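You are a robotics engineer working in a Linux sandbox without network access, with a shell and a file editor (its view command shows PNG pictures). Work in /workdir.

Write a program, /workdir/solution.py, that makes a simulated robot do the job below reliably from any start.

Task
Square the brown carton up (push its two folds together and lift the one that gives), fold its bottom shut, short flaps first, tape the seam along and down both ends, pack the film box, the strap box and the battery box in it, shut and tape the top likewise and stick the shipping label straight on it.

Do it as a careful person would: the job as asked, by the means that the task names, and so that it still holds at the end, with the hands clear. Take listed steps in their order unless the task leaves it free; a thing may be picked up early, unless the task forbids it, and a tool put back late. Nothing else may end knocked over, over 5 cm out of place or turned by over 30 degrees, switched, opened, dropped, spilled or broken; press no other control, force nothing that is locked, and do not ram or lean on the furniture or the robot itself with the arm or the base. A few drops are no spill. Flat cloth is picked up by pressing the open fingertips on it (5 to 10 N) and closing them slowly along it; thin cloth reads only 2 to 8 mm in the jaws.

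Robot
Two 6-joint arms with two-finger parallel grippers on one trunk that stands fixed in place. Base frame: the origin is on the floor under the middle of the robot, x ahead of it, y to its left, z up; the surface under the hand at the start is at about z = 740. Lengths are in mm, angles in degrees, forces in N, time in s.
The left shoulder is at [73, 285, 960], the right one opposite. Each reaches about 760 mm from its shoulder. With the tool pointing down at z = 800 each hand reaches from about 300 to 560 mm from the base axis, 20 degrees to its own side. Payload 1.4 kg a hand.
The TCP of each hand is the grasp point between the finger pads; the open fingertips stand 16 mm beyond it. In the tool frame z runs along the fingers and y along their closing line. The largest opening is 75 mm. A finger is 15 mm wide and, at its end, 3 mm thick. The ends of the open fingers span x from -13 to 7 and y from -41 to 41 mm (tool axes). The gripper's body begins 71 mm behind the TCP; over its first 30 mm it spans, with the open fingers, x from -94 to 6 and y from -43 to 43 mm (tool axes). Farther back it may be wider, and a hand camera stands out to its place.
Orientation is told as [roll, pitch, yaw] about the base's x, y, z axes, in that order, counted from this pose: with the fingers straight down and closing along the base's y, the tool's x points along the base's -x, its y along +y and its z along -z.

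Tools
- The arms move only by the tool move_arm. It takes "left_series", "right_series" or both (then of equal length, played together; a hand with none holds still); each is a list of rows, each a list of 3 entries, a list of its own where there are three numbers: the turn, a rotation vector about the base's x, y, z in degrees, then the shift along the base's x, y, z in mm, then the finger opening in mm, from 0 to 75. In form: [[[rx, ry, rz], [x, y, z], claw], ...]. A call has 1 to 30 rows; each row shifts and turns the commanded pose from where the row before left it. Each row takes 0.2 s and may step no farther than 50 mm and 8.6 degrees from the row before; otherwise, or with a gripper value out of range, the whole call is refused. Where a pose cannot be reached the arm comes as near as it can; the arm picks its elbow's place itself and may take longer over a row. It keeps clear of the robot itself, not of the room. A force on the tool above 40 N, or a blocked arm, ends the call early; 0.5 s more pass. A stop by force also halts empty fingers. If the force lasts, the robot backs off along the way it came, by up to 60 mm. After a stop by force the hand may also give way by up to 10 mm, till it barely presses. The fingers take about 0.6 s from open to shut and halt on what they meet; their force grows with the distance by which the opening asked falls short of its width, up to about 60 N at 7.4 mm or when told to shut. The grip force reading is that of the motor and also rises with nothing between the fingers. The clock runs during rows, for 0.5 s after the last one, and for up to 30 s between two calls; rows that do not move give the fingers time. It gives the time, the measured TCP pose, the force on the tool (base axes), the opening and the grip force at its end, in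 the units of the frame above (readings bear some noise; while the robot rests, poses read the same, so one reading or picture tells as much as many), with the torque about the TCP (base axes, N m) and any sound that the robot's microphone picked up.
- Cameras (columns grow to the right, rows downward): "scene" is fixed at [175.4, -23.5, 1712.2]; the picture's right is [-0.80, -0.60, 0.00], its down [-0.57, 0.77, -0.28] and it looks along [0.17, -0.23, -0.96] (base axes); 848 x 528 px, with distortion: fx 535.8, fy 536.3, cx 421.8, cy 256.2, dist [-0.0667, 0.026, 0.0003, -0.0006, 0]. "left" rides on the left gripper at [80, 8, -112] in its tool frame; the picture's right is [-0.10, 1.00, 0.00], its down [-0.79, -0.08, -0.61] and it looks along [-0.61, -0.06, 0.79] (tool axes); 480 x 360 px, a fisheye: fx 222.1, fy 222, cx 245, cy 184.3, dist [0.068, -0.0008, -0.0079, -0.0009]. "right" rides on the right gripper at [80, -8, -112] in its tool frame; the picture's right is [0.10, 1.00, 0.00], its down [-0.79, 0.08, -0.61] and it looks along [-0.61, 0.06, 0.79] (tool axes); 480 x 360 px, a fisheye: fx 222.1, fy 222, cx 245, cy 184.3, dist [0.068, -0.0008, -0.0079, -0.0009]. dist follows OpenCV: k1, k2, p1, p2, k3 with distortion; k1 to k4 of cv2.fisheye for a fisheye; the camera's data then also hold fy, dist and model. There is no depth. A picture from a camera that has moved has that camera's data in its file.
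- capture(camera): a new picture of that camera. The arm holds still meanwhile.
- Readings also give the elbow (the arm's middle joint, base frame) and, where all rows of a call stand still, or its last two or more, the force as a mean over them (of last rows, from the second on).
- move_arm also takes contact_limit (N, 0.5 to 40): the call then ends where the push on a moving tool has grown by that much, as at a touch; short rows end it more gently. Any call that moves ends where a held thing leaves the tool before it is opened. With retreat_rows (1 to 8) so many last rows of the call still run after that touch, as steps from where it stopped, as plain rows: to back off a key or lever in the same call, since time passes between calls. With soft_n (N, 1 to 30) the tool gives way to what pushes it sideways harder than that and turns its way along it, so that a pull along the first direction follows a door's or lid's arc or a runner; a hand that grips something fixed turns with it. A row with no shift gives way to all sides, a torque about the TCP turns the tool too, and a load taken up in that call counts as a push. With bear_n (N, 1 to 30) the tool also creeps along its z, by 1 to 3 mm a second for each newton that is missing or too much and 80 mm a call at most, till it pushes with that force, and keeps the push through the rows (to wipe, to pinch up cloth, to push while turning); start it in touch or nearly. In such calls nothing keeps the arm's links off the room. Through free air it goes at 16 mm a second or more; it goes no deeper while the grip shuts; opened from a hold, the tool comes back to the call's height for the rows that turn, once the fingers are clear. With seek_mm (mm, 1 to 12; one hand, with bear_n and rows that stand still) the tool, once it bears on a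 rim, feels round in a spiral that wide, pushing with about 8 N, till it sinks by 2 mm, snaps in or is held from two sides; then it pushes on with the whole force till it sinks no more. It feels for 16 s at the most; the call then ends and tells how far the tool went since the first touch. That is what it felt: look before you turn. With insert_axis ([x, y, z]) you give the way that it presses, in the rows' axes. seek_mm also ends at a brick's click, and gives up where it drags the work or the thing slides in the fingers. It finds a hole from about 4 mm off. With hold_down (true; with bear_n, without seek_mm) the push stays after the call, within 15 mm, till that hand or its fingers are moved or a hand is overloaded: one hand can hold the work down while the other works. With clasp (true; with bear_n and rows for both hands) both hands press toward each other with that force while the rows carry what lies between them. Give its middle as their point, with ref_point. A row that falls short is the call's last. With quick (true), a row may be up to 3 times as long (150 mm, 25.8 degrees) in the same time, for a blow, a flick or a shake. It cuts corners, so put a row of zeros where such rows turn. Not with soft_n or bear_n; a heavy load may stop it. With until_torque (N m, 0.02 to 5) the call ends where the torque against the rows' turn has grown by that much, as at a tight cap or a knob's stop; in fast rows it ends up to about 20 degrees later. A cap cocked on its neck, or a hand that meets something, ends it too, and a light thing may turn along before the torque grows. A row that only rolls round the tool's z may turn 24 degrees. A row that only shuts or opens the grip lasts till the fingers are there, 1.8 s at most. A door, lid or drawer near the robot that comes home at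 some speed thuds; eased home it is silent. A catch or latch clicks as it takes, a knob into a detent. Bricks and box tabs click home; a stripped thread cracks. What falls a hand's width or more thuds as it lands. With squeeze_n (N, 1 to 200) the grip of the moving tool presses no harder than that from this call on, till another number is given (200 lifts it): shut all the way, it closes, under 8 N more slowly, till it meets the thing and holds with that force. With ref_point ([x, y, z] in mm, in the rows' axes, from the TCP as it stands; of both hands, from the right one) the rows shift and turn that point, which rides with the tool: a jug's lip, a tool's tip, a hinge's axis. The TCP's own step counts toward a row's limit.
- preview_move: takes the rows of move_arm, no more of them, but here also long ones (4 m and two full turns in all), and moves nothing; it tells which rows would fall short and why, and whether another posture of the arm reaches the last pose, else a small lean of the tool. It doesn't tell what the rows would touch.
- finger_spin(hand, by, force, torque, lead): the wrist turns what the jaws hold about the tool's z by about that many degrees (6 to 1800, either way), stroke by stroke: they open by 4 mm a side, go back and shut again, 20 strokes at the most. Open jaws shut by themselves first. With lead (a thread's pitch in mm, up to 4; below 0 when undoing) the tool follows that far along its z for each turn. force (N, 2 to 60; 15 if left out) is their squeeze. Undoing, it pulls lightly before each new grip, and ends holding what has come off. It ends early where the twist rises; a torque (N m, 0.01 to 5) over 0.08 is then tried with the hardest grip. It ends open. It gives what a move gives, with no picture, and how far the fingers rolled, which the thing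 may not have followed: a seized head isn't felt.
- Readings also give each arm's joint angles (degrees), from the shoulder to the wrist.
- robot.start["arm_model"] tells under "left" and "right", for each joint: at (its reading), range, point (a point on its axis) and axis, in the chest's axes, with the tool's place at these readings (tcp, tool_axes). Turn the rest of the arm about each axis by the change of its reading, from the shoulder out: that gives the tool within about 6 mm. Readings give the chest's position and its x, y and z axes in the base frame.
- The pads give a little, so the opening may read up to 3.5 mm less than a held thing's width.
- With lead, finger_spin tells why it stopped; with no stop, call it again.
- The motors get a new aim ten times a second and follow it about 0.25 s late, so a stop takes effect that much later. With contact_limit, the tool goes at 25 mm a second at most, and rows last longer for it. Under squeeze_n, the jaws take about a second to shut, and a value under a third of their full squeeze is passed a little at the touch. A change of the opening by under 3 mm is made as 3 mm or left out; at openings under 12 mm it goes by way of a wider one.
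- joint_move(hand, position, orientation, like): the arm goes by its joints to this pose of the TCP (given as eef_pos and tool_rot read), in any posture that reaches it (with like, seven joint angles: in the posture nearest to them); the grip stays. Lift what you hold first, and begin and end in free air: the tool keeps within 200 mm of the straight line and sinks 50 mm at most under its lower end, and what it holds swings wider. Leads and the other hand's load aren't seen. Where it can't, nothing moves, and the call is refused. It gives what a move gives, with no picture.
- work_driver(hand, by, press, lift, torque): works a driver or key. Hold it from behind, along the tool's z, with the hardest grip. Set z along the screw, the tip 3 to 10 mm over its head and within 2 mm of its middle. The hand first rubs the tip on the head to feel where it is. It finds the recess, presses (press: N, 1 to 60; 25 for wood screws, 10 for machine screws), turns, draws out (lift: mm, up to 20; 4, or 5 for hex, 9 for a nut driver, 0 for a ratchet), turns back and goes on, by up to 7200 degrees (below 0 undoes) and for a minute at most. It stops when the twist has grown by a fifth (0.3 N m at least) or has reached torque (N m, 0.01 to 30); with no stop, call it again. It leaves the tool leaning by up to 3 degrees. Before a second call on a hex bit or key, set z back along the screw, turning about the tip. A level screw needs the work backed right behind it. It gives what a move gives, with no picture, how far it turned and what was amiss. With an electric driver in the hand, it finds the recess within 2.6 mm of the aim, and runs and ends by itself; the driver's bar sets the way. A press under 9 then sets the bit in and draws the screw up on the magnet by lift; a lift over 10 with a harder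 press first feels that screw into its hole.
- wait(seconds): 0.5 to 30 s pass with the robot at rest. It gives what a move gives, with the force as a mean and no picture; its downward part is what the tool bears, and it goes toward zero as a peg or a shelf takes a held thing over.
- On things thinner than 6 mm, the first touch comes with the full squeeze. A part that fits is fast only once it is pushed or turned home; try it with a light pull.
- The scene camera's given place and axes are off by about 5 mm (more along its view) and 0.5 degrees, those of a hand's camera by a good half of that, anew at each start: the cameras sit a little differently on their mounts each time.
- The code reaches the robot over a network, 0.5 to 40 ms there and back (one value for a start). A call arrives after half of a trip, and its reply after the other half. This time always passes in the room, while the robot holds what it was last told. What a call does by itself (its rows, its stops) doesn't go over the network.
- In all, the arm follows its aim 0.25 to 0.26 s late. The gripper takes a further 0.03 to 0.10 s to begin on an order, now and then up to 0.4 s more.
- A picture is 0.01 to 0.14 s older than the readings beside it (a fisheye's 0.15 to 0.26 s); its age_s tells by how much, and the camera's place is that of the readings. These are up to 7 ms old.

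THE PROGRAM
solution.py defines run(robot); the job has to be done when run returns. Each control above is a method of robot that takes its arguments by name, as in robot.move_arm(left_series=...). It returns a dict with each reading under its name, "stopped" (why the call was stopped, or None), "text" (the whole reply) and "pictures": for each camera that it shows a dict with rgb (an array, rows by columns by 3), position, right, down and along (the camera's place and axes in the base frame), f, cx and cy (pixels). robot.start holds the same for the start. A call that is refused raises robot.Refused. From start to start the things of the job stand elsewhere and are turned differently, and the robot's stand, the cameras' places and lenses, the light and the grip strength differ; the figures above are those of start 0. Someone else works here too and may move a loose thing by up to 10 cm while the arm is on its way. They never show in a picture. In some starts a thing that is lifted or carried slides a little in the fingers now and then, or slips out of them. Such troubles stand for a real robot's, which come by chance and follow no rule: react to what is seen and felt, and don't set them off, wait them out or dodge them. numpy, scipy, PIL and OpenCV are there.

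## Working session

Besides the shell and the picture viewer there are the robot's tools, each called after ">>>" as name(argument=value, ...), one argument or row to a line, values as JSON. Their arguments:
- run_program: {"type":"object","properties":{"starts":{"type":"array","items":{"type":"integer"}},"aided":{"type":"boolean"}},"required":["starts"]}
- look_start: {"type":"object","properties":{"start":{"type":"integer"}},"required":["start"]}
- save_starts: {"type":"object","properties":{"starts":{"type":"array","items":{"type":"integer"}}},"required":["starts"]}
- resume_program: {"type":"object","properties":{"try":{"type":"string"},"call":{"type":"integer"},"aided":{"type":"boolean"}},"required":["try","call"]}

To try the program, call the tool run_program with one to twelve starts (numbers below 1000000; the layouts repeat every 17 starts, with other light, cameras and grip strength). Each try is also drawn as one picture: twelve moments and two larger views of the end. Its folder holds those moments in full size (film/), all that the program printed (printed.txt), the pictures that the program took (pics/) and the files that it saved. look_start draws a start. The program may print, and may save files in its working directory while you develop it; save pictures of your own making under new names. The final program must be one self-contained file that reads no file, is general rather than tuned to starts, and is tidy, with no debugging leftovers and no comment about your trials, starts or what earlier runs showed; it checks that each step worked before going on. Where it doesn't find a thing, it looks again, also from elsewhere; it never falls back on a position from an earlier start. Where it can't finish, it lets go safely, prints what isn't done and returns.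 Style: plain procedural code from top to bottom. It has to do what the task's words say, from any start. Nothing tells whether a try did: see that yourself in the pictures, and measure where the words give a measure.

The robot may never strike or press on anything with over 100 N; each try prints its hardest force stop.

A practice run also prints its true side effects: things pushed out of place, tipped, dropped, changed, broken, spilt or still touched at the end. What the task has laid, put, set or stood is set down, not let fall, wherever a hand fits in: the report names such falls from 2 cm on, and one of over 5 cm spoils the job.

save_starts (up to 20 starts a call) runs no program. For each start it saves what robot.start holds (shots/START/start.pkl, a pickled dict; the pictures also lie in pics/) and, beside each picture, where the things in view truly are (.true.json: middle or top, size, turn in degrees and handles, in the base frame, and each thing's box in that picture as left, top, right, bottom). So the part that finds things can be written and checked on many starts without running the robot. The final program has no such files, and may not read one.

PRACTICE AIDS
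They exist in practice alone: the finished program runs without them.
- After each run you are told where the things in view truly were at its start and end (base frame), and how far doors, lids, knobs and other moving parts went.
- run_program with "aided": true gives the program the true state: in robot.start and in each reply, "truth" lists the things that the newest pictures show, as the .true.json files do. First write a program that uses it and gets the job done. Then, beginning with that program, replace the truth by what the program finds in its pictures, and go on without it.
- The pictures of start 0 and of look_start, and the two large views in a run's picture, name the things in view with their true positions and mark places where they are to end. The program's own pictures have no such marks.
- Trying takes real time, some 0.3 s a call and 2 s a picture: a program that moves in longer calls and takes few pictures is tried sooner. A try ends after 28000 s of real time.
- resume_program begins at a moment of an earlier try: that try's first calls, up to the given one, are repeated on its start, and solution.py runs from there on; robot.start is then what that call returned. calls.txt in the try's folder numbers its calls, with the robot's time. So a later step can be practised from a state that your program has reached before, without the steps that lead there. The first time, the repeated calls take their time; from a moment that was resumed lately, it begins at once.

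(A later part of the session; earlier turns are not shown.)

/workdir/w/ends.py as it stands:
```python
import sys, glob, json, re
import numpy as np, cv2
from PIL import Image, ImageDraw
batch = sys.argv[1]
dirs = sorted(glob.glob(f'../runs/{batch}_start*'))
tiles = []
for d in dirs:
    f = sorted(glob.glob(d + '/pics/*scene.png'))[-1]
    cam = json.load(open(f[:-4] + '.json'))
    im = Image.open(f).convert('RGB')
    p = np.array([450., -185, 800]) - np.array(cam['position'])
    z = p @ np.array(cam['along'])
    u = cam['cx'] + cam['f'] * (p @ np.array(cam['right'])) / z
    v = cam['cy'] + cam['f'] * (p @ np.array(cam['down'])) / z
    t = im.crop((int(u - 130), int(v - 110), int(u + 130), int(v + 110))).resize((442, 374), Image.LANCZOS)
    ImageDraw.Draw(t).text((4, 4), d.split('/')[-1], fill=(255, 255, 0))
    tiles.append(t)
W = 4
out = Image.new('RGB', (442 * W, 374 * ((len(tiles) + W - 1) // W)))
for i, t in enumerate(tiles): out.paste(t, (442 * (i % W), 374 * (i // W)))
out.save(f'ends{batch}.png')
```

```bash
cd /workdir/w; cmp sol_v12.py /workdir/solution.py && echo same; python3 ends.py 137; ls /workdir/runs | tail -15
```

```text
same
135_start522
135_start523
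136_start512
137_start512
137_start514
137_start524
137_start525
137_start526
137_start527
137_start528
137_start529
137_start530
137_start531
137_start532
137_start533
```

View /workdir/w/ends137.png

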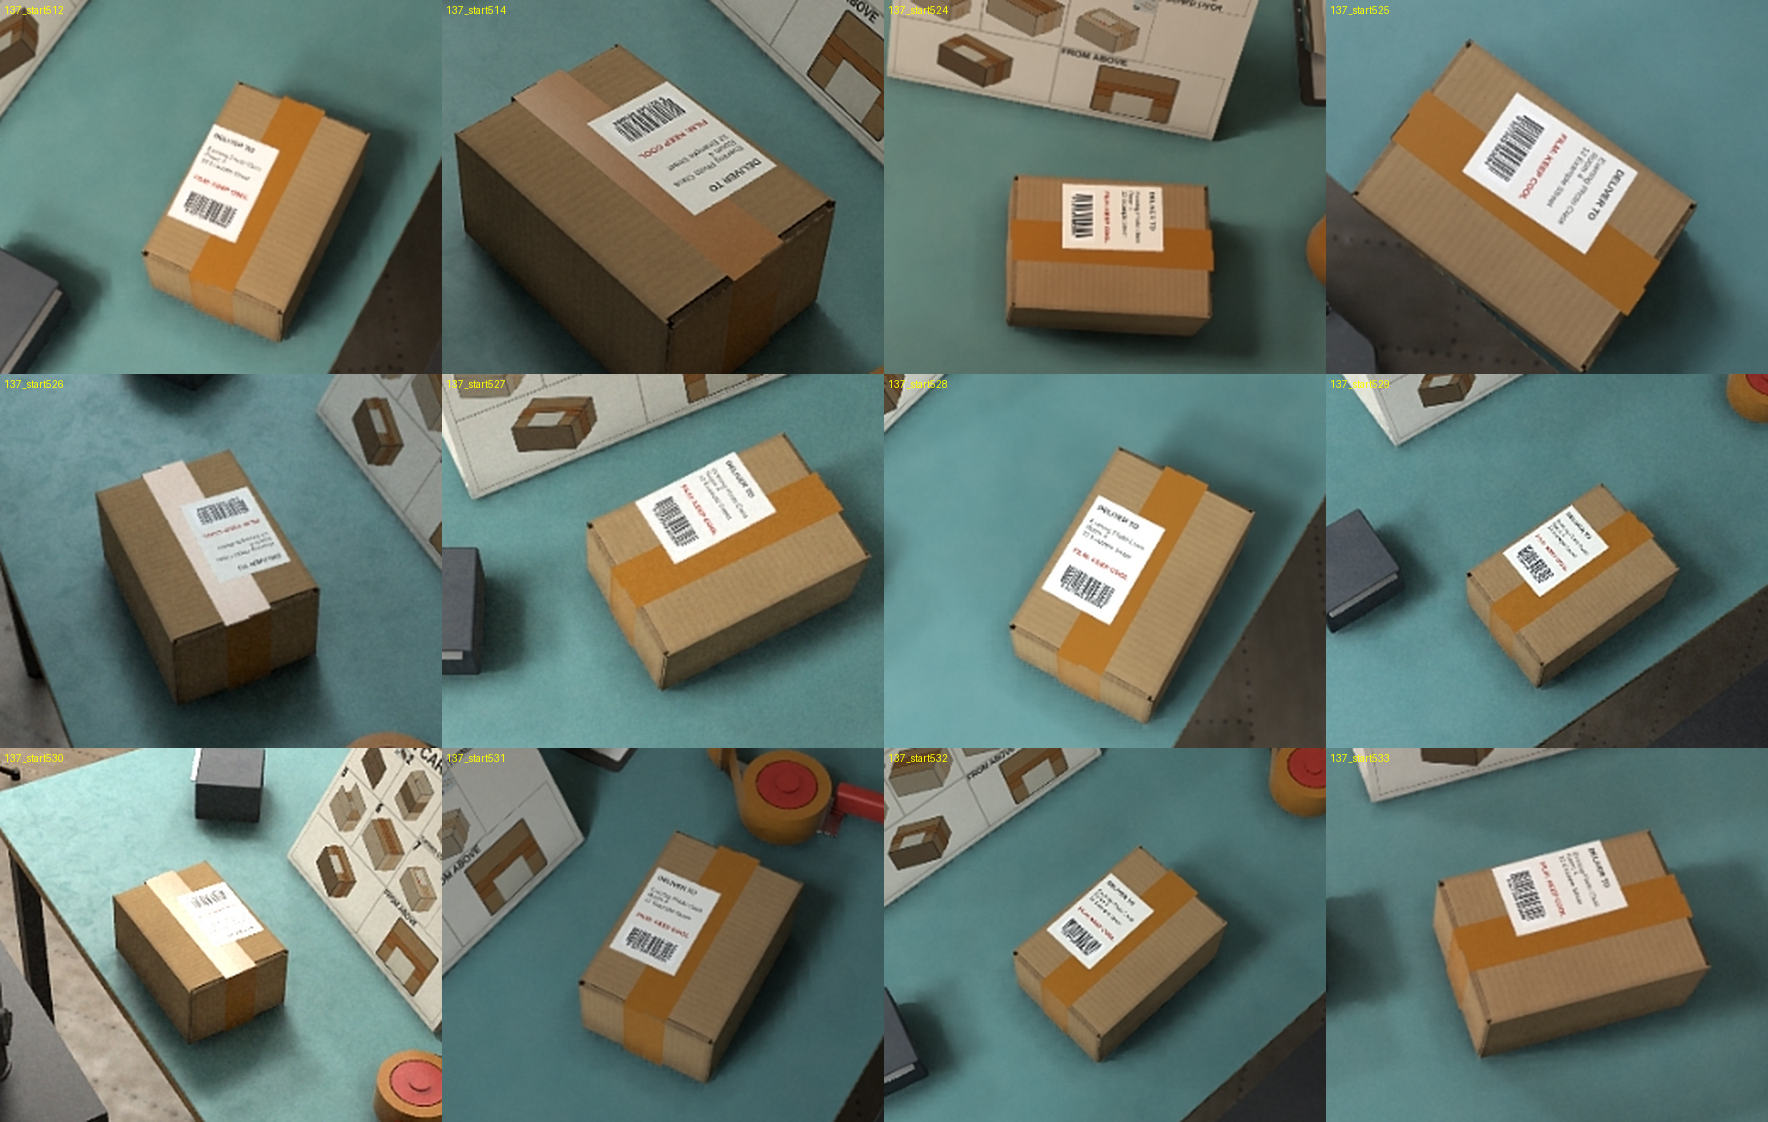

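```bash
cd /workdir/runs; cat 137_start514/printed.txt | tail -30; grep -n -i -E "force|stopp" 137_start514/calls.txt | tail -20; tail -40 137_start514/calls.txt
```

```text
Trying to pack the battery box: the battery box is not in the fingers.
Trying to press it down straight: an arm was stopped on its way.
The carton is packed, taped and labelled.
718 1619.4 s move_arm
719 1621.1 s move_arm
720 1622.8 s move_arm
721 1624.2 s move_arm
722 1626.3 s move_arm
723 1627.6 s move_arm
724 1629.7 s move_arm
725 1631.0 s move_arm
726 1633.8 s move_arm
727 1635.1 s move_arm
728 1637.3 s move_arm
729 1638.0 s joint_move
730 1638.7 s joint_move
731 1640.0 s move_arm
732 1641.3 s move_arm
733 1642.5 s move_arm
734 1647.4 s move_arm
735 1647.4 s capture
736 1654.2 s move_arm
737 1656.3 s move_arm
738 1657.4 s move_arm
739 1657.4 s capture
740 1660.3 s move_arm
741 1662.0 s move_arm
742 1663.7 s move_arm
743 1665.2 s move_arm
744 1667.3 s move_arm
745 1668.6 s move_arm
746 1670.7 s move_arm
747 1672.0 s move_arm
748 1674.8 s move_arm
749 1676.1 s move_arm
750 1678.2 s move_arm
751 1679.5 s move_arm
752 1681.0 s move_arm
753 1683.5 s move_arm
754 1684.6 s move_arm
755 1684.6 s capture
756 1691.2 s move_arm
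757 1693.3 s move_arm
```

```bash
cd /workdir; grep -n "^def " solution.py | tail -30; sed -n "/^def press_label/,/^def [a-z_]*(/p" solution.py | head -120
```

```text
1615:def astray(goal):
1619:def slide_to(goal, z):
1626:def stand_at(goal):
1633:def back_to_work_place():
1638:def tilt_over(goal, height, nearer, depth):
1648:def feel_stance():
1667:def lying_place():
1671:def turn_over():
1688:def work_place(wanted=(430, -180)):
1704:def at_box(name, place, lean=0, off=0, roll=0, up=0, claw=None):
1711:def access(h, name, place, *how):
1720:def packing_grip(name, place):
1729:def relay(name):
1752:def pick_box(h, name, turn, how):
1779:def set_box_down(h, name, goal, lean, off, roll=0):
1792:def berth(name):
1799:def put_in(name):
1821:def is_packed(name):
1828:def fetch_box(names):
1849:def pack(*names):
1865:def at_label(place, z, roll, along, up, slope, claw=None):
1870:def label_goal():
1874:def fetch_label():
1909:def see_label(near, rise, slope):
1920:def lay_label():
1942:def press_label():
1953:def straighten_gun():
1958:def shutting(end):
1985:def let_go():
1997:def run(robot):
def press_label():
    see_standing()
    place, R = see_label(label_goal(), 0, 0), rpy(0, -15, 20)
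    travel(right=tip(frame_of(place, 890)(0, 0, 0), R, claw=0))
    for along, across in ((0, 0), (-42, 22), (-42, -22), (42, -22), (42, 22)):
        p = frame_of(place, LID)(along, across, 0)
        move(speed=12, rest=1, right=[tip(p + 20 * UP, R), tip(p, R), tip(p, R, -5 * UP)])
        move(speed=12, right=[tip(p, R), tip(p + 20 * UP, R)])
    check((abs(see_label(place, 0, 0) - label_goal()) < (15, 40, 8)).all(), 'it lies askew')


def straighten_gun():
```

>>> run_program(
  starts=[534,535,536,537,538,539,540,541,542,543,544,545],
)

```text
start 534: the program ran to its end; ended at 1473 s after 655 calls; force stops 0; side effects: none; picture: runs/138_start534/film.png
truly, at the start (base frame, mm): brown carton middle [391.0, -138.0, 742.0], turned -86.0 degrees; film box middle [529.0, 60.0, 759.0], turned 175.0 degrees; brown carton inside top [346.0, -141.0, 818.0], turned -86.0 degrees; strap box middle [367.0, 78.0, 760.0], turned 55.0 degrees; battery box middle [363.0, 308.0, 755.0], turned 100.0 degrees; shipping label middle [500.0, 229.0, 815.0], turned -72.0 degrees; brown carton left bottom flap middle [304.0, -109.0, 748.0], turned to 0.0 degrees (shut 90.0, open 0.0); brown carton front bottom flap middle [302.0, -144.0, 742.0], turned to 0.0 degrees (shut 90.0, open 0.0); brown carton left wall middle [388.0, -103.0, 748.0], turned to 2.0 degrees (shut 90.0, open 0.0); brown carton back bottom flap middle [313.0, -294.0, 751.0], turned to 0.0 degrees (shut 90.0, open 0.0); brown carton back wall middle [401.0, -288.0, 751.0], turned to 178.0 degrees (shut 90.0, open 0.0); label feeder middle [525.0, 237.0, 777.0], turned -72.0 degrees; brown carton left top flap middle [473.0, -97.0, 748.0], turned to 0.0 degrees (shut 90.0,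 open 0.0); brown carton front top flap middle [480.0, -132.0, 742.0], turned to 0.0 degrees (shut 90.0, open 0.0); brown carton back top flap middle [490.0, -281.0, 751.0], turned to 0.0 degrees (shut 90.0, open 0.0); red tape gun middle [414.0, -516.0, 769.0], turned 10.0 degrees
truly, at the end (base frame, mm): brown carton middle [491.0, -183.0, 792.0], turned -87.0 degrees; shipping label middle [451.0, -184.0, 845.0], turned -173.0 degrees
truly, parts that move: brown carton left bottom flap turns from 90 (shut) to 0 (open) degrees: 0 at the start, 0 to 152.5 on the way, 89.7 at the end; brown carton front bottom flap turns from 90 (shut) to 0 (open) degrees: 0 at the start, -1.5 to 90.3 on the way, 89.9 at the end; brown carton left wall turns from 90 (shut) to 0 (open) degrees: 2 at the start, 2 to 135 on the way, 88.9 at the end; brown carton back bottom flap turns from 90 (shut) to 0 (open) degrees: 0 at the start, -20.7 to 90 on the way, 90 at the end; brown carton back wall turns from 90 (shut) to 0 (open) degrees: 178 at the start, 45 to 178 on the way, 91.1 at the end; brown carton left top flap turns from 90 (shut) to 0 (open) degrees: 0 at the start, -0.4 to 132.3 on the way, 89.9 at the end; brown carton front top flap turns from 90 (shut) to 0 (open) degrees: 0 at the start, -0.3 to 90.3 on the way, 90.2 at the end; brown carton back top flap turns from 90 (shut) to 0 (open) degrees: 0 at the start, -4 to 90.2 on the way, 89.9 at the end
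The carton is packed, taped and labelled.

start 535: the program ran to its end; ended at 1773 s after 802 calls; force stops 0; side effects: none; picture: runs/138_start535/film.png
truly, at the start (base frame, mm): film box middle [542.0, 49.0, 759.0], turned -7.0 degrees; brown carton inside top [430.0, -156.0, 818.0], turned -91.0 degrees; strap box middle [399.0, 57.0, 760.0], turned -156.0 degrees; battery box middle [361.0, 163.0, 755.0], turned -52.0 degrees; shipping label middle [530.0, 216.0, 815.0], turned -103.0 degrees; brown carton left bottom flap middle [390.0, -121.0, 748.0], turned to 0.0 degrees (shut 90.0, open 0.0); brown carton front bottom flap middle [386.0, -156.0, 742.0], turned to 0.0 degrees (shut 90.0, open 0.0); brown carton back bottom flap middle [383.0, -305.0, 751.0], turned to 0.0 degrees (shut 90.0, open 0.0); label feeder middle [555.0, 211.0, 777.0], turned -103.0 degrees; brown carton left wall middle [475.0, -122.0, 748.0], turned to 2.0 degrees (shut 90.0, open 0.0); brown carton back wall middle [472.0, -307.0, 751.0], turned to 178.0 degrees (shut 90.0, open 0.0); brown carton left top flap middle [560.0, -124.0, 748.0], turned to 0.0 degrees (shut 90.0, open 0.0); brown carton front top flap middle [563.0, -159.0, 742.0], turned to 0.0 degrees (shut 90.0, open 0.0); brown carton back top flap middle [560.0, -309.0, 751.0], turned to 0.0 degrees (shut 90.0, open 0.0)
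truly, at the end (base frame, mm): brown carton middle [504.0, -180.0, 792.0], turned -88.0 degrees; shipping label middle [461.0, -187.0, 845.0], turned -178.0 degrees
truly, parts that move: brown carton left bottom flap turns from 90 (shut) to 0 (open) degrees: 0 at the start, 0 to 156.1 on the way, 89.7 at the end; brown carton front bottom flap turns from 90 (shut) to 0 (open) degrees: 0 at the start, 0 to 90.3 on the way, 89.9 at the end; brown carton back bottom flap turns from 90 (shut) to 0 (open) degrees: 0 at the start, -16.3 to 90 on the way, 90 at the end; brown carton left wall turns from 90 (shut) to 0 (open) degrees: 2 at the start, 2 to 135 on the way, 89 at the end; brown carton back wall turns from 90 (shut) to 0 (open) degrees: 178 at the start, 45 to 178 on the way, 91 at the end; brown carton left top flap turns from 90 (shut) to 0 (open) degrees: 0 at the start, -0.5 to 134.3 on the way, 89.9 at the end; brown carton front top flap turns from 90 (shut) to 0 (open) degrees: 0 at the start, -0.3 to 90.3 on the way, 90.2 at the end; brown carton back top flap turns from 90 (shut) to 0 (open) degrees: 0 at the start, -4.8 to 90 on the way, 89.7 at the end
Trying to tape the other end of the bottom: the tape gun has slipped out.
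Trying to tape one end of the top: the tape gun has slid in the fingers.
The carton is packed, taped and labelled.

start 536: the program ran to its end; ended at 1613 s after 729 calls; force stops 0; side effects: none; picture: runs/138_start536/film.png
truly, at the start (base frame, mm): brown carton middle [290.0, -83.0, 742.0], turned -90.0 degrees; film box middle [482.0, 106.0, 759.0], turned 173.0 degrees; brown carton inside top [245.0, -83.0, 818.0], turned -90.0 degrees; strap box middle [348.0, 175.0, 760.0], turned 11.0 degrees; battery box middle [359.0, 276.0, 755.0], turned -166.0 degrees; shipping label middle [459.0, 227.0, 815.0], turned -96.0 degrees; brown carton left wall middle [290.0, -48.0, 748.0], turned to 2.0 degrees (shut 90.0, open 0.0); brown carton front top flap middle [379.0, -83.0, 742.0], turned to 0.0 degrees (shut 90.0, open 0.0); brown carton left top flap middle [375.0, -47.0, 748.0], turned to 0.0 degrees (shut 90.0, open 0.0); brown carton back wall middle [291.0, -233.0, 751.0], turned to 178.0 degrees (shut 90.0, open 0.0); brown carton left bottom flap middle [205.0, -48.0, 748.0], turned to 0.0 degrees (shut 90.0, open 0.0); brown carton front bottom flap middle [201.0, -83.0, 742.0], turned to 0.0 degrees (shut 90.0, open 0.0); brown carton back top flap middle [379.0, -232.0, 751.0], turned to 0.0 degrees (shut 90.0, open 0.0); brown carton back bottom flap middle [202.0, -233.0, 751.0], turned to 0.0 degrees (shut 90.0, open 0.0); label feeder middle [485.0, 224.0, 777.0], turned -96.0 degrees; carton leaflet middle [708.0, -100.0, 873.0], turned -86.0 degrees
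truly, at the end (base frame, mm): brown carton middle [474.0, -185.0, 792.0], turned -89.0 degrees; shipping label middle [436.0, -188.0, 845.0], turned -178.0 degrees
truly, parts that move: brown carton left wall turns from 90 (shut) to 0 (open) degrees: 2 at the start, 2 to 135 on the way, 88.9 at the end; brown carton front top flap turns from 90 (shut) to 0 (open) degrees: 0 at the start, 0 to 90.3 on the way, 90.2 at the end; brown carton left top flap turns from 90 (shut) to 0 (open) degrees: 0 at the start, 0 to 132.4 on the way, 89.9 at the end; brown carton back wall turns from 90 (shut) to 0 (open) degrees: 178 at the start, 45 to 178 on the way, 91.1 at the end; brown carton left bottom flap turns from 90 (shut) to 0 (open) degrees: 0 at the start, 0 to 155 on the way, 89.7 at the end; brown carton front bottom flap turns from 90 (shut) to 0 (open) degrees: 0 at the start, -1.5 to 90.3 on the way, 90 at the end; brown carton back top flap turns from 90 (shut) to 0 (open) degrees: 0 at the start, -4.6 to 90.1 on the way, 89.6 at the end; brown carton back bottom flap turns from 90 (shut) to 0 (open) degrees: 0 at the start, -13.8 to 90 on the way, 90 at the end
Trying to tape one end of the top: the tape gun has slipped out.
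The carton is packed, taped and labelled.

start 537: the program ran to its end; ended at 1541 s after 691 calls; force stops 0; side effects: none; picture: runs/138_start537/film.png
truly, at the start (base frame, mm): film box middle [609.0, -36.0, 759.0], turned 20.0 degrees; brown carton inside top [502.0, -240.0, 818.0], turned -102.0 degrees; strap box middle [468.0, -23.0, 760.0], turned 150.0 degrees; battery box middle [440.0, 110.0, 755.0], turned 75.0 degrees; shipping label middle [615.0, 176.0, 815.0], turned -117.0 degrees; brown carton front bottom flap middle [459.0, -231.0, 742.0], turned to 0.0 degrees (shut 90.0, open 0.0); brown carton left bottom flap middle [470.0, -198.0, 748.0], turned to 0.0 degrees (shut 90.0, open 0.0); brown carton back bottom flap middle [428.0, -378.0, 751.0], turned to 0.0 degrees (shut 90.0, open 0.0); brown carton right bottom flap middle [424.0, -413.0, 744.0], turned to -0.0 degrees (shut 90.0, open 0.0); brown carton left wall middle [553.0, -215.0, 748.0], turned to 2.0 degrees (shut 90.0, open 0.0); brown carton back wall middle [515.0, -396.0, 751.0], turned to 178.0 degrees (shut 90.0, open 0.0); label feeder middle [638.0, 164.0, 777.0], turned -117.0 degrees; brown carton left top flap middle [636.0, -233.0, 748.0], turned to 0.0 degrees (shut 90.0, open 0.0); brown carton front top flap middle [633.0, -268.0, 742.0], turned to 0.0 degrees (shut 90.0, open 0.0); brown carton back top flap middle [601.0, -415.0, 751.0], turned to 0.0 degrees (shut 90.0, open 0.0)
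truly, at the end (base frame, mm): brown carton middle [503.0, -175.0, 792.0], turned -85.0 degrees; shipping label middle [458.0, -180.0, 845.0], turned -172.0 degrees
truly, parts that move: brown carton front bottom flap turns from 90 (shut) to 0 (open) degrees: 0 at the start, 0 to 90.3 on the way, 90 at the end; brown carton left bottom flap turns from 90 (shut) to 0 (open) degrees: 0 at the start, 0 to 152.2 on the way, 89.7 at the end; brown carton back bottom flap turns from 90 (shut) to 0 (open) degrees: 0 at the start, -12.7 to 90.4 on the way, 90 at the end; brown carton right bottom flap turns from 90 (shut) to 0 (open) degrees: -0 at the start, -0 to 159.2 on the way, 89.7 at the end; brown carton left wall turns from 90 (shut) to 0 (open) degrees: 2 at the start, 2 to 135 on the way, 88.8 at the end; brown carton back wall turns from 90 (shut) to 0 (open) degrees: 178 at the start, 45 to 178 on the way, 91.2 at the end; brown carton left top flap turns from 90 (shut) to 0 (open) degrees: 0 at the start, -0.1 to 134.4 on the way, 89.9 at the end; brown carton front top flap turns from 90 (shut) to 0 (open) degrees: 0 at the start, -1.8 to 90.3 on the way, 90.2 at the end
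The carton is packed, taped and labelled.

start 538: the program ran to its end; ended at 1707 s after 783 calls; force stops 0; side effects: none; picture: runs/138_start538/film.png
truly, at the start (base frame, mm): brown carton middle [438.0, -129.0, 742.0], turned -58.0 degrees; film box middle [347.0, 106.0, 759.0], turned 178.0 degrees; brown carton inside top [400.0, -152.0, 818.0], turned -58.0 degrees; strap box middle [571.0, 90.0, 760.0], turned -21.0 degrees; battery box middle [434.0, 312.0, 755.0], turned 160.0 degrees; shipping label middle [570.0, 236.0, 815.0], turned -67.0 degrees; brown carton left bottom flap middle [348.0, -144.0, 748.0], turned to 0.0 degrees (shut 90.0, open 0.0); brown carton front bottom flap middle [363.0, -176.0, 742.0], turned to 0.0 degrees (shut 90.0, open 0.0); brown carton left wall middle [420.0, -99.0, 748.0], turned to 2.0 degrees (shut 90.0, open 0.0); brown carton left top flap middle [492.0, -54.0, 748.0], turned to 0.0 degrees (shut 90.0, open 0.0); brown carton front top flap middle [514.0, -82.0, 742.0], turned to 0.0 degrees (shut 90.0, open 0.0); brown carton back bottom flap middle [442.0, -303.0, 751.0], turned to 0.0 degrees (shut 90.0, open 0.0); brown carton back wall middle [518.0, -256.0, 751.0], turned to 178.0 degrees (shut 90.0, open 0.0); brown carton back top flap middle [593.0, -209.0, 751.0], turned to 0.0 degrees (shut 90.0, open 0.0); label feeder middle [594.0, 246.0, 777.0], turned -67.0 degrees
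truly, at the end (base frame, mm): brown carton middle [499.0, -183.0, 792.0], turned -88.0 degrees; shipping label middle [448.0, -188.0, 845.0], turned -176.0 degrees
truly, parts that move: brown carton left bottom flap turns from 90 (shut) to 0 (open) degrees: 0 at the start, 0 to 156.2 on the way, 89.7 at the end; brown carton front bottom flap turns from 90 (shut) to 0 (open) degrees: 0 at the start, -3.1 to 90.3 on the way, 90 at the end; brown carton left wall turns from 90 (shut) to 0 (open) degrees: 2 at the start, 2 to 135 on the way, 89 at the end; brown carton left top flap turns from 90 (shut) to 0 (open) degrees: 0 at the start, -0.9 to 134.3 on the way, 89.9 at the end; brown carton front top flap turns from 90 (shut) to 0 (open) degrees: 0 at the start, -0.8 to 90.3 on the way, 90.2 at the end; brown carton back bottom flap turns from 90 (shut) to 0 (open) degrees: 0 at the start, -23.5 to 90 on the way, 90 at the end; brown carton back wall turns from 90 (shut) to 0 (open) degrees: 178 at the start, 45 to 178 on the way, 91 at the end; brown carton back top flap turns from 90 (shut) to 0 (open) degrees: 0 at the start, -3.8 to 90 on the way, 89.7 at the end
Trying to tape one end of the bottom: the tape gun has slid in the fingers.
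Trying to tape one end of the bottom: the tape gun has slid in the fingers.
Trying to pack the second long box: the strap box is not in the fingers.
The carton is packed, taped and labelled.

start 539: the program ran to its end; ended at 1841 s after 848 calls; force stops 5, the hardest at 40 N; side effects: none; picture: runs/138_start539/film.png
truly, at the start (base frame, mm): brown carton middle [387.0, -297.0, 742.0], turned -107.0 degrees; film box middle [430.0, -77.0, 759.0], turned -96.0 degrees; brown carton inside top [345.0, -283.0, 818.0], turned -107.0 degrees; strap box middle [286.0, -63.0, 760.0], turned 106.0 degrees; battery box middle [329.0, 142.0, 755.0], turned -158.0 degrees; shipping label middle [528.0, 49.0, 815.0], turned -89.0 degrees; brown carton left bottom flap middle [317.0, -238.0, 748.0], turned to 0.0 degrees (shut 90.0, open 0.0); brown carton front bottom flap middle [302.0, -270.0, 742.0], turned to 0.0 degrees (shut 90.0, open 0.0); brown carton left wall middle [398.0, -263.0, 748.0], turned to 2.0 degrees (shut 90.0, open 0.0); brown carton back bottom flap middle [258.0, -413.0, 751.0], turned to 0.0 degrees (shut 90.0, open 0.0); brown carton back wall middle [343.0, -440.0, 751.0], turned to 178.0 degrees (shut 90.0, open 0.0); brown carton left top flap middle [479.0, -288.0, 748.0], turned to 0.0 degrees (shut 90.0, open 0.0); brown carton front top flap middle [472.0, -323.0, 742.0], turned to 0.0 degrees (shut 90.0, open 0.0); brown carton right bottom flap middle [251.0, -448.0, 744.0], turned to -0.0 degrees (shut 90.0, open 0.0); brown carton right wall middle [332.0, -473.0, 744.0], turned to 2.0 degrees (shut 90.0, open 0.0); brown carton back top flap middle [427.0, -466.0, 751.0], turned to 0.0 degrees (shut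 90.0, open 0.0)
truly, at the end (base frame, mm): brown carton middle [505.0, -191.0, 792.0], turned -91.0 degrees; shipping label middle [460.0, -195.0, 845.0], turned 176.0 degrees
truly, parts that move: brown carton left bottom flap turns from 90 (shut) to 0 (open) degrees: 0 at the start, 0 to 161.6 on the way, 89.7 at the end; brown carton front bottom flap turns from 90 (shut) to 0 (open) degrees: 0 at the start, -1.5 to 90.4 on the way, 89.9 at the end; brown carton left wall turns from 90 (shut) to 0 (open) degrees: 2 at the start, 2 to 135 on the way, 89 at the end; brown carton back bottom flap turns from 90 (shut) to 0 (open) degrees: 0 at the start, -11.3 to 89.9 on the way, 89.9 at the end; brown carton back wall turns from 90 (shut) to 0 (open) degrees: 178 at the start, 45 to 178 on the way, 91 at the end; brown carton left top flap turns from 90 (shut) to 0 (open) degrees: 0 at the start, 0 to 132.4 on the way, 89.9 at the end; brown carton front top flap turns from 90 (shut) to 0 (open) degrees: 0 at the start, -1.1 to 90.3 on the way, 90.2 at the end; brown carton right bottom flap turns from 90 (shut) to 0 (open) degrees: -0 at the start, -0 to 160.1 on the way, 89.7 at the end
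Trying to turn the carton over: an arm was stopped on its way.
Trying to turn the carton over: an arm was stopped on its way.
Trying to turn the carton over: an arm was stopped on its way.
Trying to turn the carton over: an arm was stopped on its way.
Trying to turn the carton over: an arm was stopped on its way.
Trying to pack the first long box: the strap box has moved.
The carton is packed, taped and labelled.

start 540: the program ran to its end; ended at 1502 s after 681 calls; force stops 1, the hardest at 40 N; side effects: none; picture: runs/138_start540/film.png
truly, at the start (base frame, mm): film box middle [681.0, -52.0, 759.0], turned -22.0 degrees; brown carton inside top [534.0, -248.0, 818.0], turned -114.0 degrees; strap box middle [413.0, -71.0, 760.0], turned -21.0 degrees; battery box middle [387.0, 47.0, 755.0], turned 114.0 degrees; shipping label middle [513.0, 119.0, 815.0], turned -69.0 degrees; brown carton back bottom flap middle [434.0, -368.0, 751.0], turned to 0.0 degrees (shut 90.0, open 0.0); brown carton right bottom flap middle [423.0, -402.0, 744.0], turned to -0.0 degrees (shut 90.0, open 0.0); brown carton front bottom flap middle [494.0, -230.0, 742.0], turned to 0.0 degrees (shut 90.0, open 0.0); brown carton left bottom flap middle [511.0, -200.0, 748.0], turned to 0.0 degrees (shut 90.0, open 0.0); brown carton back wall middle [515.0, -403.0, 751.0], turned to 178.0 degrees (shut 90.0, open 0.0); label feeder middle [537.0, 128.0, 777.0], turned -69.0 degrees; brown carton left wall middle [589.0, -234.0, 748.0], turned to 2.0 degrees (shut 90.0, open 0.0); brown carton back top flap middle [597.0, -439.0, 751.0], turned to 0.0 degrees (shut 90.0, open 0.0); brown carton front top flap middle [656.0, -301.0, 742.0], turned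 to 0.0 degrees (shut 90.0, open 0.0); brown carton left top flap middle [667.0, -268.0, 748.0], turned to 0.0 degrees (shut 90.0, open 0.0)
truly, at the end (base frame, mm): brown carton middle [494.0, -187.0, 792.0], turned -88.0 degrees; shipping label middle [445.0, -192.0, 845.0], turned -178.0 degrees
truly, parts that move: brown carton back bottom flap turns from 90 (shut) to 0 (open) degrees: 0 at the start, -12.2 to 90 on the way, 90 at the end; brown carton right bottom flap turns from 90 (shut) to 0 (open) degrees: -0 at the start, -0 to 159.3 on the way, 89.7 at the end; brown carton front bottom flap turns from 90 (shut) to 0 (open) degrees: 0 at the start, 0 to 90.3 on the way, 90 at the end; brown carton left bottom flap turns from 90 (shut) to 0 (open) degrees: 0 at the start, 0 to 154.8 on the way, 89.7 at the end; brown carton back wall turns from 90 (shut) to 0 (open) degrees: 178 at the start, 45 to 178 on the way, 91 at the end; brown carton left wall turns from 90 (shut) to 0 (open) degrees: 2 at the start, 2 to 135 on the way, 89 at the end; brown carton back top flap turns from 90 (shut) to 0 (open) degrees: 0 at the start, -4.7 to 90.3 on the way, 90 at the end; brown carton front top flap turns from 90 (shut) to 0 (open) degrees: 0 at the start, 0 to 90.3 on the way, 90.2 at the end
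Trying to pack the second long box: an arm was stopped on its way.
The carton is packed, taped and labelled.

start 541: the program ran to its end; ended at 1403 s after 643 calls; force stops 0; side effects: none; picture: runs/138_start541/film.png
truly, at the start (base frame, mm): brown carton middle [274.0, -119.0, 742.0], turned -89.0 degrees; film box middle [427.0, 43.0, 759.0], turned -26.0 degrees; brown carton inside top [229.0, -120.0, 818.0], turned -89.0 degrees; strap box middle [277.0, 97.0, 760.0], turned -101.0 degrees; battery box middle [266.0, 263.0, 755.0], turned 172.0 degrees; shipping label middle [428.0, 264.0, 815.0], turned -116.0 degrees; brown carton left wall middle [273.0, -84.0, 748.0], turned to 2.0 degrees (shut 90.0, open 0.0); brown carton left top flap middle [358.0, -82.0, 748.0], turned to 0.0 degrees (shut 90.0, open 0.0); brown carton front top flap middle [363.0, -117.0, 742.0], turned to 0.0 degrees (shut 90.0, open 0.0); label feeder middle [451.0, 252.0, 777.0], turned -116.0 degrees; brown carton left bottom flap middle [188.0, -86.0, 748.0], turned to 0.0 degrees (shut 90.0, open 0.0); brown carton front bottom flap middle [185.0, -121.0, 742.0], turned to 0.0 degrees (shut 90.0, open 0.0); brown carton back wall middle [278.0, -269.0, 751.0], turned to 178.0 degrees (shut 90.0, open 0.0); brown carton back top flap middle [367.0, -267.0, 751.0], turned to 0.0 degrees (shut 90.0, open 0.0); brown carton back bottom flap middle [189.0, -271.0, 751.0], turned to 0.0 degrees (shut 90.0, open 0.0); carton leaflet middle [663.0, -126.0, 873.0], turned -102.0 degrees
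truly, at the end (base frame, mm): brown carton middle [456.0, -180.0, 792.0], turned -88.0 degrees; shipping label middle [415.0, -193.0, 845.0], turned -179.0 degrees
truly, parts that move: brown carton left wall turns from 90 (shut) to 0 (open) degrees: 2 at the start, 2 to 135 on the way, 88.9 at the end; brown carton left top flap turns from 90 (shut) to 0 (open) degrees: 0 at the start, 0 to 134.3 on the way, 89.9 at the end; brown carton front top flap turns from 90 (shut) to 0 (open) degrees: 0 at the start, -0.6 to 90.3 on the way, 90.2 at the end; brown carton left bottom flap turns from 90 (shut) to 0 (open) degrees: 0 at the start, -0.2 to 153.1 on the way, 89.7 at the end; brown carton front bottom flap turns from 90 (shut) to 0 (open) degrees: 0 at the start, 0 to 90.3 on the way, 90 at the end; brown carton back wall turns from 90 (shut) to 0 (open) degrees: 178 at the start, 45 to 178 on the way, 91.1 at the end; brown carton back top flap turns from 90 (shut) to 0 (open) degrees: 0 at the start, -4.7 to 90.1 on the way, 89.7 at the end; brown carton back bottom flap turns from 90 (shut) to 0 (open) degrees: 0 at the start, -19.7 to 90.2 on the way, 90 at the end
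The carton is packed, taped and labelled.

start 542: the program ran to its end; ended at 1770 s after 806 calls; force stops 0; side effects: none; picture: runs/138_start542/film.png
truly, at the start (base frame, mm): film box middle [684.0, 59.0, 759.0], turned 25.0 degrees; brown carton inside top [466.0, -91.0, 818.0], turned -99.0 degrees; strap box middle [438.0, 132.0, 760.0], turned -30.0 degrees; battery box middle [488.0, 291.0, 755.0], turned -56.0 degrees; shipping label middle [651.0, 192.0, 815.0], turned -80.0 degrees; brown carton back bottom flap middle [398.0, -232.0, 751.0], turned to 0.0 degrees (shut 90.0, open 0.0); brown carton front bottom flap middle [422.0, -84.0, 742.0], turned to 0.0 degrees (shut 90.0, open 0.0); brown carton left bottom flap middle [432.0, -50.0, 748.0], turned to 0.0 degrees (shut 90.0, open 0.0); brown carton back wall middle [486.0, -246.0, 751.0], turned to 178.0 degrees (shut 90.0, open 0.0); brown carton left wall middle [516.0, -64.0, 748.0], turned to 2.0 degrees (shut 90.0, open 0.0); brown carton back top flap middle [574.0, -261.0, 751.0], turned to 0.0 degrees (shut 90.0, open 0.0); brown carton front top flap middle [598.0, -113.0, 742.0], turned to 0.0 degrees (shut 90.0, open 0.0); brown carton left top flap middle [599.0, -77.0, 748.0], turned to 0.0 degrees (shut 90.0, open 0.0); label feeder middle [676.0, 196.0, 777.0], turned -80.0 degrees
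truly, at the end (base frame, mm): brown carton middle [504.0, -172.0, 792.0], turned -87.0 degrees; shipping label middle [457.0, -162.0, 845.0], turned -174.0 degrees
truly, parts that move: brown carton back bottom flap turns from 90 (shut) to 0 (open) degrees: 0 at the start, -20 to 89.9 on the way, 89.9 at the end; brown carton front bottom flap turns from 90 (shut) to 0 (open) degrees: 0 at the start, -3.4 to 90.3 on the way, 89.8 at the end; brown carton left bottom flap turns from 90 (shut) to 0 (open) degrees: 0 at the start, 0 to 151.9 on the way, 89.7 at the end; brown carton back wall turns from 90 (shut) to 0 (open) degrees: 178 at the start, 45 to 178 on the way, 91 at the end; brown carton left wall turns from 90 (shut) to 0 (open) degrees: 2 at the start, 2 to 135 on the way, 89 at the end; brown carton back top flap turns from 90 (shut) to 0 (open) degrees: 0 at the start, -3.5 to 90 on the way, 89.7 at the end; brown carton front top flap turns from 90 (shut) to 0 (open) degrees: 0 at the start, -0.5 to 90.3 on the way, 90.1 at the end; brown carton left top flap turns from 90 (shut) to 0 (open) degrees: 0 at the start, 0 to 132.4 on the way, 89.8 at the end
Trying to square the carton up: it slips from between the fingers.
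Trying to turn the carton crosswise: it has not come along.
Trying to pack the second long box: the film box is not in the fingers.
Trying to pack the battery box: the battery box has moved.
Trying to fold the far top flap: it jams on the short flaps.
The carton is packed, taped and labelled.

start 543: the program ran to its end; ended at 1437 s after 656 calls; force stops 0; side effects: none; picture: runs/138_start543/film.png
truly, at the start (base frame, mm): brown carton middle [392.0, -61.0, 742.0], turned -90.0 degrees; film box middle [590.0, 92.0, 759.0], turned 1.0 degrees; brown carton inside top [348.0, -61.0, 818.0], turned -90.0 degrees; strap box middle [390.0, 106.0, 760.0], turned -8.0 degrees; battery box middle [395.0, 232.0, 755.0], turned 62.0 degrees; shipping label middle [540.0, 213.0, 815.0], turned -56.0 degrees; brown carton front bottom flap middle [303.0, -62.0, 742.0], turned to 0.0 degrees (shut 90.0, open 0.0); brown carton left bottom flap middle [307.0, -26.0, 748.0], turned to 0.0 degrees (shut 90.0, open 0.0); brown carton back bottom flap middle [304.0, -211.0, 751.0], turned to 0.0 degrees (shut 90.0, open 0.0); brown carton left wall middle [392.0, -26.0, 748.0], turned to 2.0 degrees (shut 90.0, open 0.0); brown carton back wall middle [393.0, -211.0, 751.0], turned to 178.0 degrees (shut 90.0, open 0.0); label feeder middle [562.0, 227.0, 777.0], turned -56.0 degrees; brown carton left top flap middle [477.0, -26.0, 748.0], turned to 0.0 degrees (shut 90.0, open 0.0); brown carton front top flap middle [481.0, -61.0, 742.0], turned to 0.0 degrees (shut 90.0, open 0.0); brown carton back top flap middle [482.0, -211.0, 751.0], turned to 0.0 degrees (shut 90.0, open 0.0)
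truly, at the end (base frame, mm): brown carton middle [499.0, -179.0, 792.0], turned -86.0 degrees; shipping label middle [455.0, -180.0, 845.0], turned -176.0 degrees
truly, parts that move: brown carton front bottom flap turns from 90 (shut) to 0 (open) degrees: 0 at the start, -1.5 to 90.3 on the way, 90 at the end; brown carton left bottom flap turns from 90 (shut) to 0 (open) degrees: 0 at the start, 0 to 154.2 on the way, 89.7 at the end; brown carton back bottom flap turns from 90 (shut) to 0 (open) degrees: 0 at the start, -19.2 to 90.1 on the way, 90 at the end; brown carton left wall turns from 90 (shut) to 0 (open) degrees: 2 at the start, 2 to 135 on the way, 88.9 at the end; brown carton back wall turns from 90 (shut) to 0 (open) degrees: 178 at the start, 45 to 178 on the way, 91.1 at the end; brown carton left top flap turns from 90 (shut) to 0 (open) degrees: 0 at the start, 0 to 132.3 on the way, 89.8 at the end; brown carton front top flap turns from 90 (shut) to 0 (open) degrees: 0 at the start, -0.2 to 90.3 on the way, 90.1 at the end; brown carton back top flap turns from 90 (shut) to 0 (open) degrees: 0 at the start, -3.4 to 90 on the way, 89.7 at the end
The carton is packed, taped and labelled.

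start 544: the program ran to its end; ended at 1434 s after 662 calls; force stops 0; side effects: none; picture: runs/138_start544/film.png
truly, at the start (base frame, mm): brown carton middle [317.0, -256.0, 742.0], turned -65.0 degrees; film box middle [485.0, -88.0, 759.0], turned 177.0 degrees; brown carton inside top [276.0, -274.0, 818.0], turned -65.0 degrees; strap box middle [314.0, -70.0, 760.0], turned 33.0 degrees; battery box middle [304.0, 76.0, 755.0], turned 45.0 degrees; shipping label middle [493.0, 83.0, 815.0], turned -116.0 degrees; brown carton left bottom flap middle [225.0, -259.0, 748.0], turned to 0.0 degrees (shut 90.0, open 0.0); brown carton front bottom flap middle [236.0, -293.0, 742.0], turned to 0.0 degrees (shut 90.0, open 0.0); brown carton left wall middle [302.0, -224.0, 748.0], turned to 2.0 degrees (shut 90.0, open 0.0); brown carton back bottom flap middle [298.0, -429.0, 751.0], turned to 0.0 degrees (shut 90.0, open 0.0); brown carton back wall middle [379.0, -392.0, 751.0], turned to 178.0 degrees (shut 90.0, open 0.0); brown carton left top flap middle [380.0, -189.0, 748.0], turned to 0.0 degrees (shut 90.0, open 0.0); brown carton front top flap middle [398.0, -219.0, 742.0], turned to 0.0 degrees (shut 90.0, open 0.0); brown carton back top flap middle [460.0, -355.0, 751.0], turned to 0.0 degrees (shut 90.0, open 0.0); label feeder middle [516.0, 72.0, 777.0], turned -116.0 degrees; red tape gun middle [364.0, -666.0, 769.0], turned 10.0 degrees
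truly, at the end (base frame, mm): brown carton middle [483.0, -227.0, 792.0], turned -89.0 degrees; shipping label middle [435.0, -228.0, 845.0], turned -179.0 degrees
truly, parts that move: brown carton left bottom flap turns from 90 (shut) to 0 (open) degrees: 0 at the start, 0 to 160 on the way, 89.7 at the end; brown carton front bottom flap turns from 90 (shut) to 0 (open) degrees: 0 at the start, 0 to 90.4 on the way, 90 at the end; brown carton left wall turns from 90 (shut) to 0 (open) degrees: 2 at the start, 2 to 135 on the way, 88.9 at the end; brown carton back bottom flap turns from 90 (shut) to 0 (open) degrees: 0 at the start, -15.8 to 90.4 on the way, 90 at the end; brown carton back wall turns from 90 (shut) to 0 (open) degrees: 178 at the start, 45 to 178 on the way, 91.1 at the end; brown carton left top flap turns from 90 (shut) to 0 (open) degrees: 0 at the start, 0 to 134.4 on the way, 89.9 at the end; brown carton front top flap turns from 90 (shut) to 0 (open) degrees: 0 at the start, -0.2 to 90.3 on the way, 90.2 at the end; brown carton back top flap turns from 90 (shut) to 0 (open) degrees: 0 at the start, -3.6 to 90.1 on the way, 89.9 at the end
The carton is packed, taped and labelled.

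start 545: the program ran to its end; ended at 1462 s after 659 calls; force stops 0; side effects: none; picture: runs/138_start545/film.png
truly, at the start (base frame, mm): brown carton middle [489.0, -273.0, 742.0], turned -110.0 degrees; film box middle [607.0, -103.0, 759.0], turned -176.0 degrees; brown carton inside top [447.0, -258.0, 818.0], turned -110.0 degrees; strap box middle [463.0, -73.0, 760.0], turned 5.0 degrees; battery box middle [518.0, 119.0, 755.0], turned 5.0 degrees; shipping label middle [705.0, 29.0, 815.0], turned -98.0 degrees; brown carton front bottom flap middle [406.0, -243.0, 742.0], turned to 0.0 degrees (shut 90.0, open 0.0); brown carton left bottom flap middle [421.0, -211.0, 748.0], turned to 0.0 degrees (shut 90.0, open 0.0); brown carton back bottom flap middle [355.0, -384.0, 751.0], turned to 0.0 degrees (shut 90.0, open 0.0); brown carton right bottom flap middle [347.0, -418.0, 744.0], turned to -0.0 degrees (shut 90.0, open 0.0); brown carton left wall middle [501.0, -240.0, 748.0], turned to 2.0 degrees (shut 90.0, open 0.0); brown carton back wall middle [439.0, -414.0, 751.0], turned to 178.0 degrees (shut 90.0, open 0.0); brown carton left top flap middle [581.0, -269.0, 748.0], turned to 0.0 degrees (shut 90.0, open 0.0); brown carton front top flap middle [573.0, -303.0, 742.0], turned to 0.0 degrees (shut 90.0, open 0.0); brown carton back top flap middle [522.0, -444.0, 751.0], turned to 0.0 degrees (shut 90.0, open 0.0)
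truly, at the end (base frame, mm): brown carton middle [502.0, -184.0, 792.0], turned -88.0 degrees; shipping label middle [453.0, -187.0, 845.0], turned -178.0 degrees
truly, parts that move: brown carton front bottom flap turns from 90 (shut) to 0 (open) degrees: 0 at the start, 0 to 90.4 on the way, 90 at the end; brown carton left bottom flap turns from 90 (shut) to 0 (open) degrees: 0 at the start, 0 to 158.9 on the way, 89.7 at the end; brown carton back bottom flap turns from 90 (shut) to 0 (open) degrees: 0 at the start, -12.8 to 90 on the way, 90 at the end; brown carton right bottom flap turns from 90 (shut) to 0 (open) degrees: -0 at the start, -0 to 159.3 on the way, 89.7 at the end; brown carton left wall turns from 90 (shut) to 0 (open) degrees: 2 at the start, 2 to 135 on the way, 89 at the end; brown carton back wall turns from 90 (shut) to 0 (open) degrees: 178 at the start, 45 to 178 on the way, 91 at the end; brown carton left top flap turns from 90 (shut) to 0 (open) degrees: 0 at the start, 0 to 134.3 on the way, 89.9 at the end; brown carton front top flap turns from 90 (shut) to 0 (open) degrees: 0 at the start, -0.2 to 90.3 on the way, 90.2 at the end
The carton is packed, taped and labelled.
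```

```bash
cd /workdir/w; cmp sol_v12.py /workdir/solution.py && echo same; python3 ends.py 138; sed -n '/^def tilt_over/,/^def work_place/p' /workdir/solution.py
```

```text
same
def tilt_over(goal, height, nearer, depth):
    """Lifts the carton by a point at that height and nearer than its middle, so that it swings onto its far side,
    which is depth beyond the middle, and sets it down at the goal."""
    start, end = vec(*frame_of(S.carton)(-nearer, 0, 0)[:2], TABLE + height), vec(*goal[:2], TABLE + nearer + depth)
    top = TABLE + np.hypot(height, nearer + depth) + 15
    carry_clasped([(start, S.carton[2], 0), (vec(*start[:2], top), S.carton[2], 34),
                   (vec(*end[:2], top), 0, 60), (end + (5, 0, -2), 0, 70)], HALF_LENGTH, 11)
    S.carton = goal


def feel_stance():
    """Tells how the half-shut carton stands by how far a fingertip comes down in its middle."""
    see_carton({'lying': lying_carton(90, 55)})
    middle, R = frame_of(S.carton)(-35, 0, 0), rpy(0, -15, 20)
    approach(right=tip(middle + 965 * UP, R, claw=0))
    for z, stance in ((900, 'bottom up'), (878, 'on its side')):
        move(speed=10, rest=2, right=tip(middle + z * UP, R))
        if lag('right')[2] > 9:
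            break
    else:
        stance = 'upright'
    move(speed=20, right=tip(middle + 965 * UP, R))
    if stance != 'on its side':
        S.carton, S.hinge = vec(*middle[:2], S.carton[2]), UPRIGHT if stance == 'upright' else BOTTOM_UP
        S.flaps = dict.fromkeys(S.flaps, 0 if stance == 'upright' else 90)
        see_standing()
    return stance


def lying_place():
    return vec(max(S.work[0] + 15, 430), S.work[1], 0)


def turn_over():
    """Tilts the carton onto its side, and from there onto its taped bottom."""
    for _ in range(5):
        stance = feel_stance()
        if stance == 'upright':
            S.height = 1010
            return stand_at(S.work)
        if stance == 'bottom up':
            stand_at(S.work)
            tilt_over(lying_place(), 129, 38, HALF_WIDTH)
        elif astray(lying_place()):
            slide_to(lying_place(), TABLE + 70)
        else:
            tilt_over(S.work, HALF_WIDTH, 21, 55)
    raise Trouble('it keeps falling back')


def work_place(wanted=(430, -180)):
```

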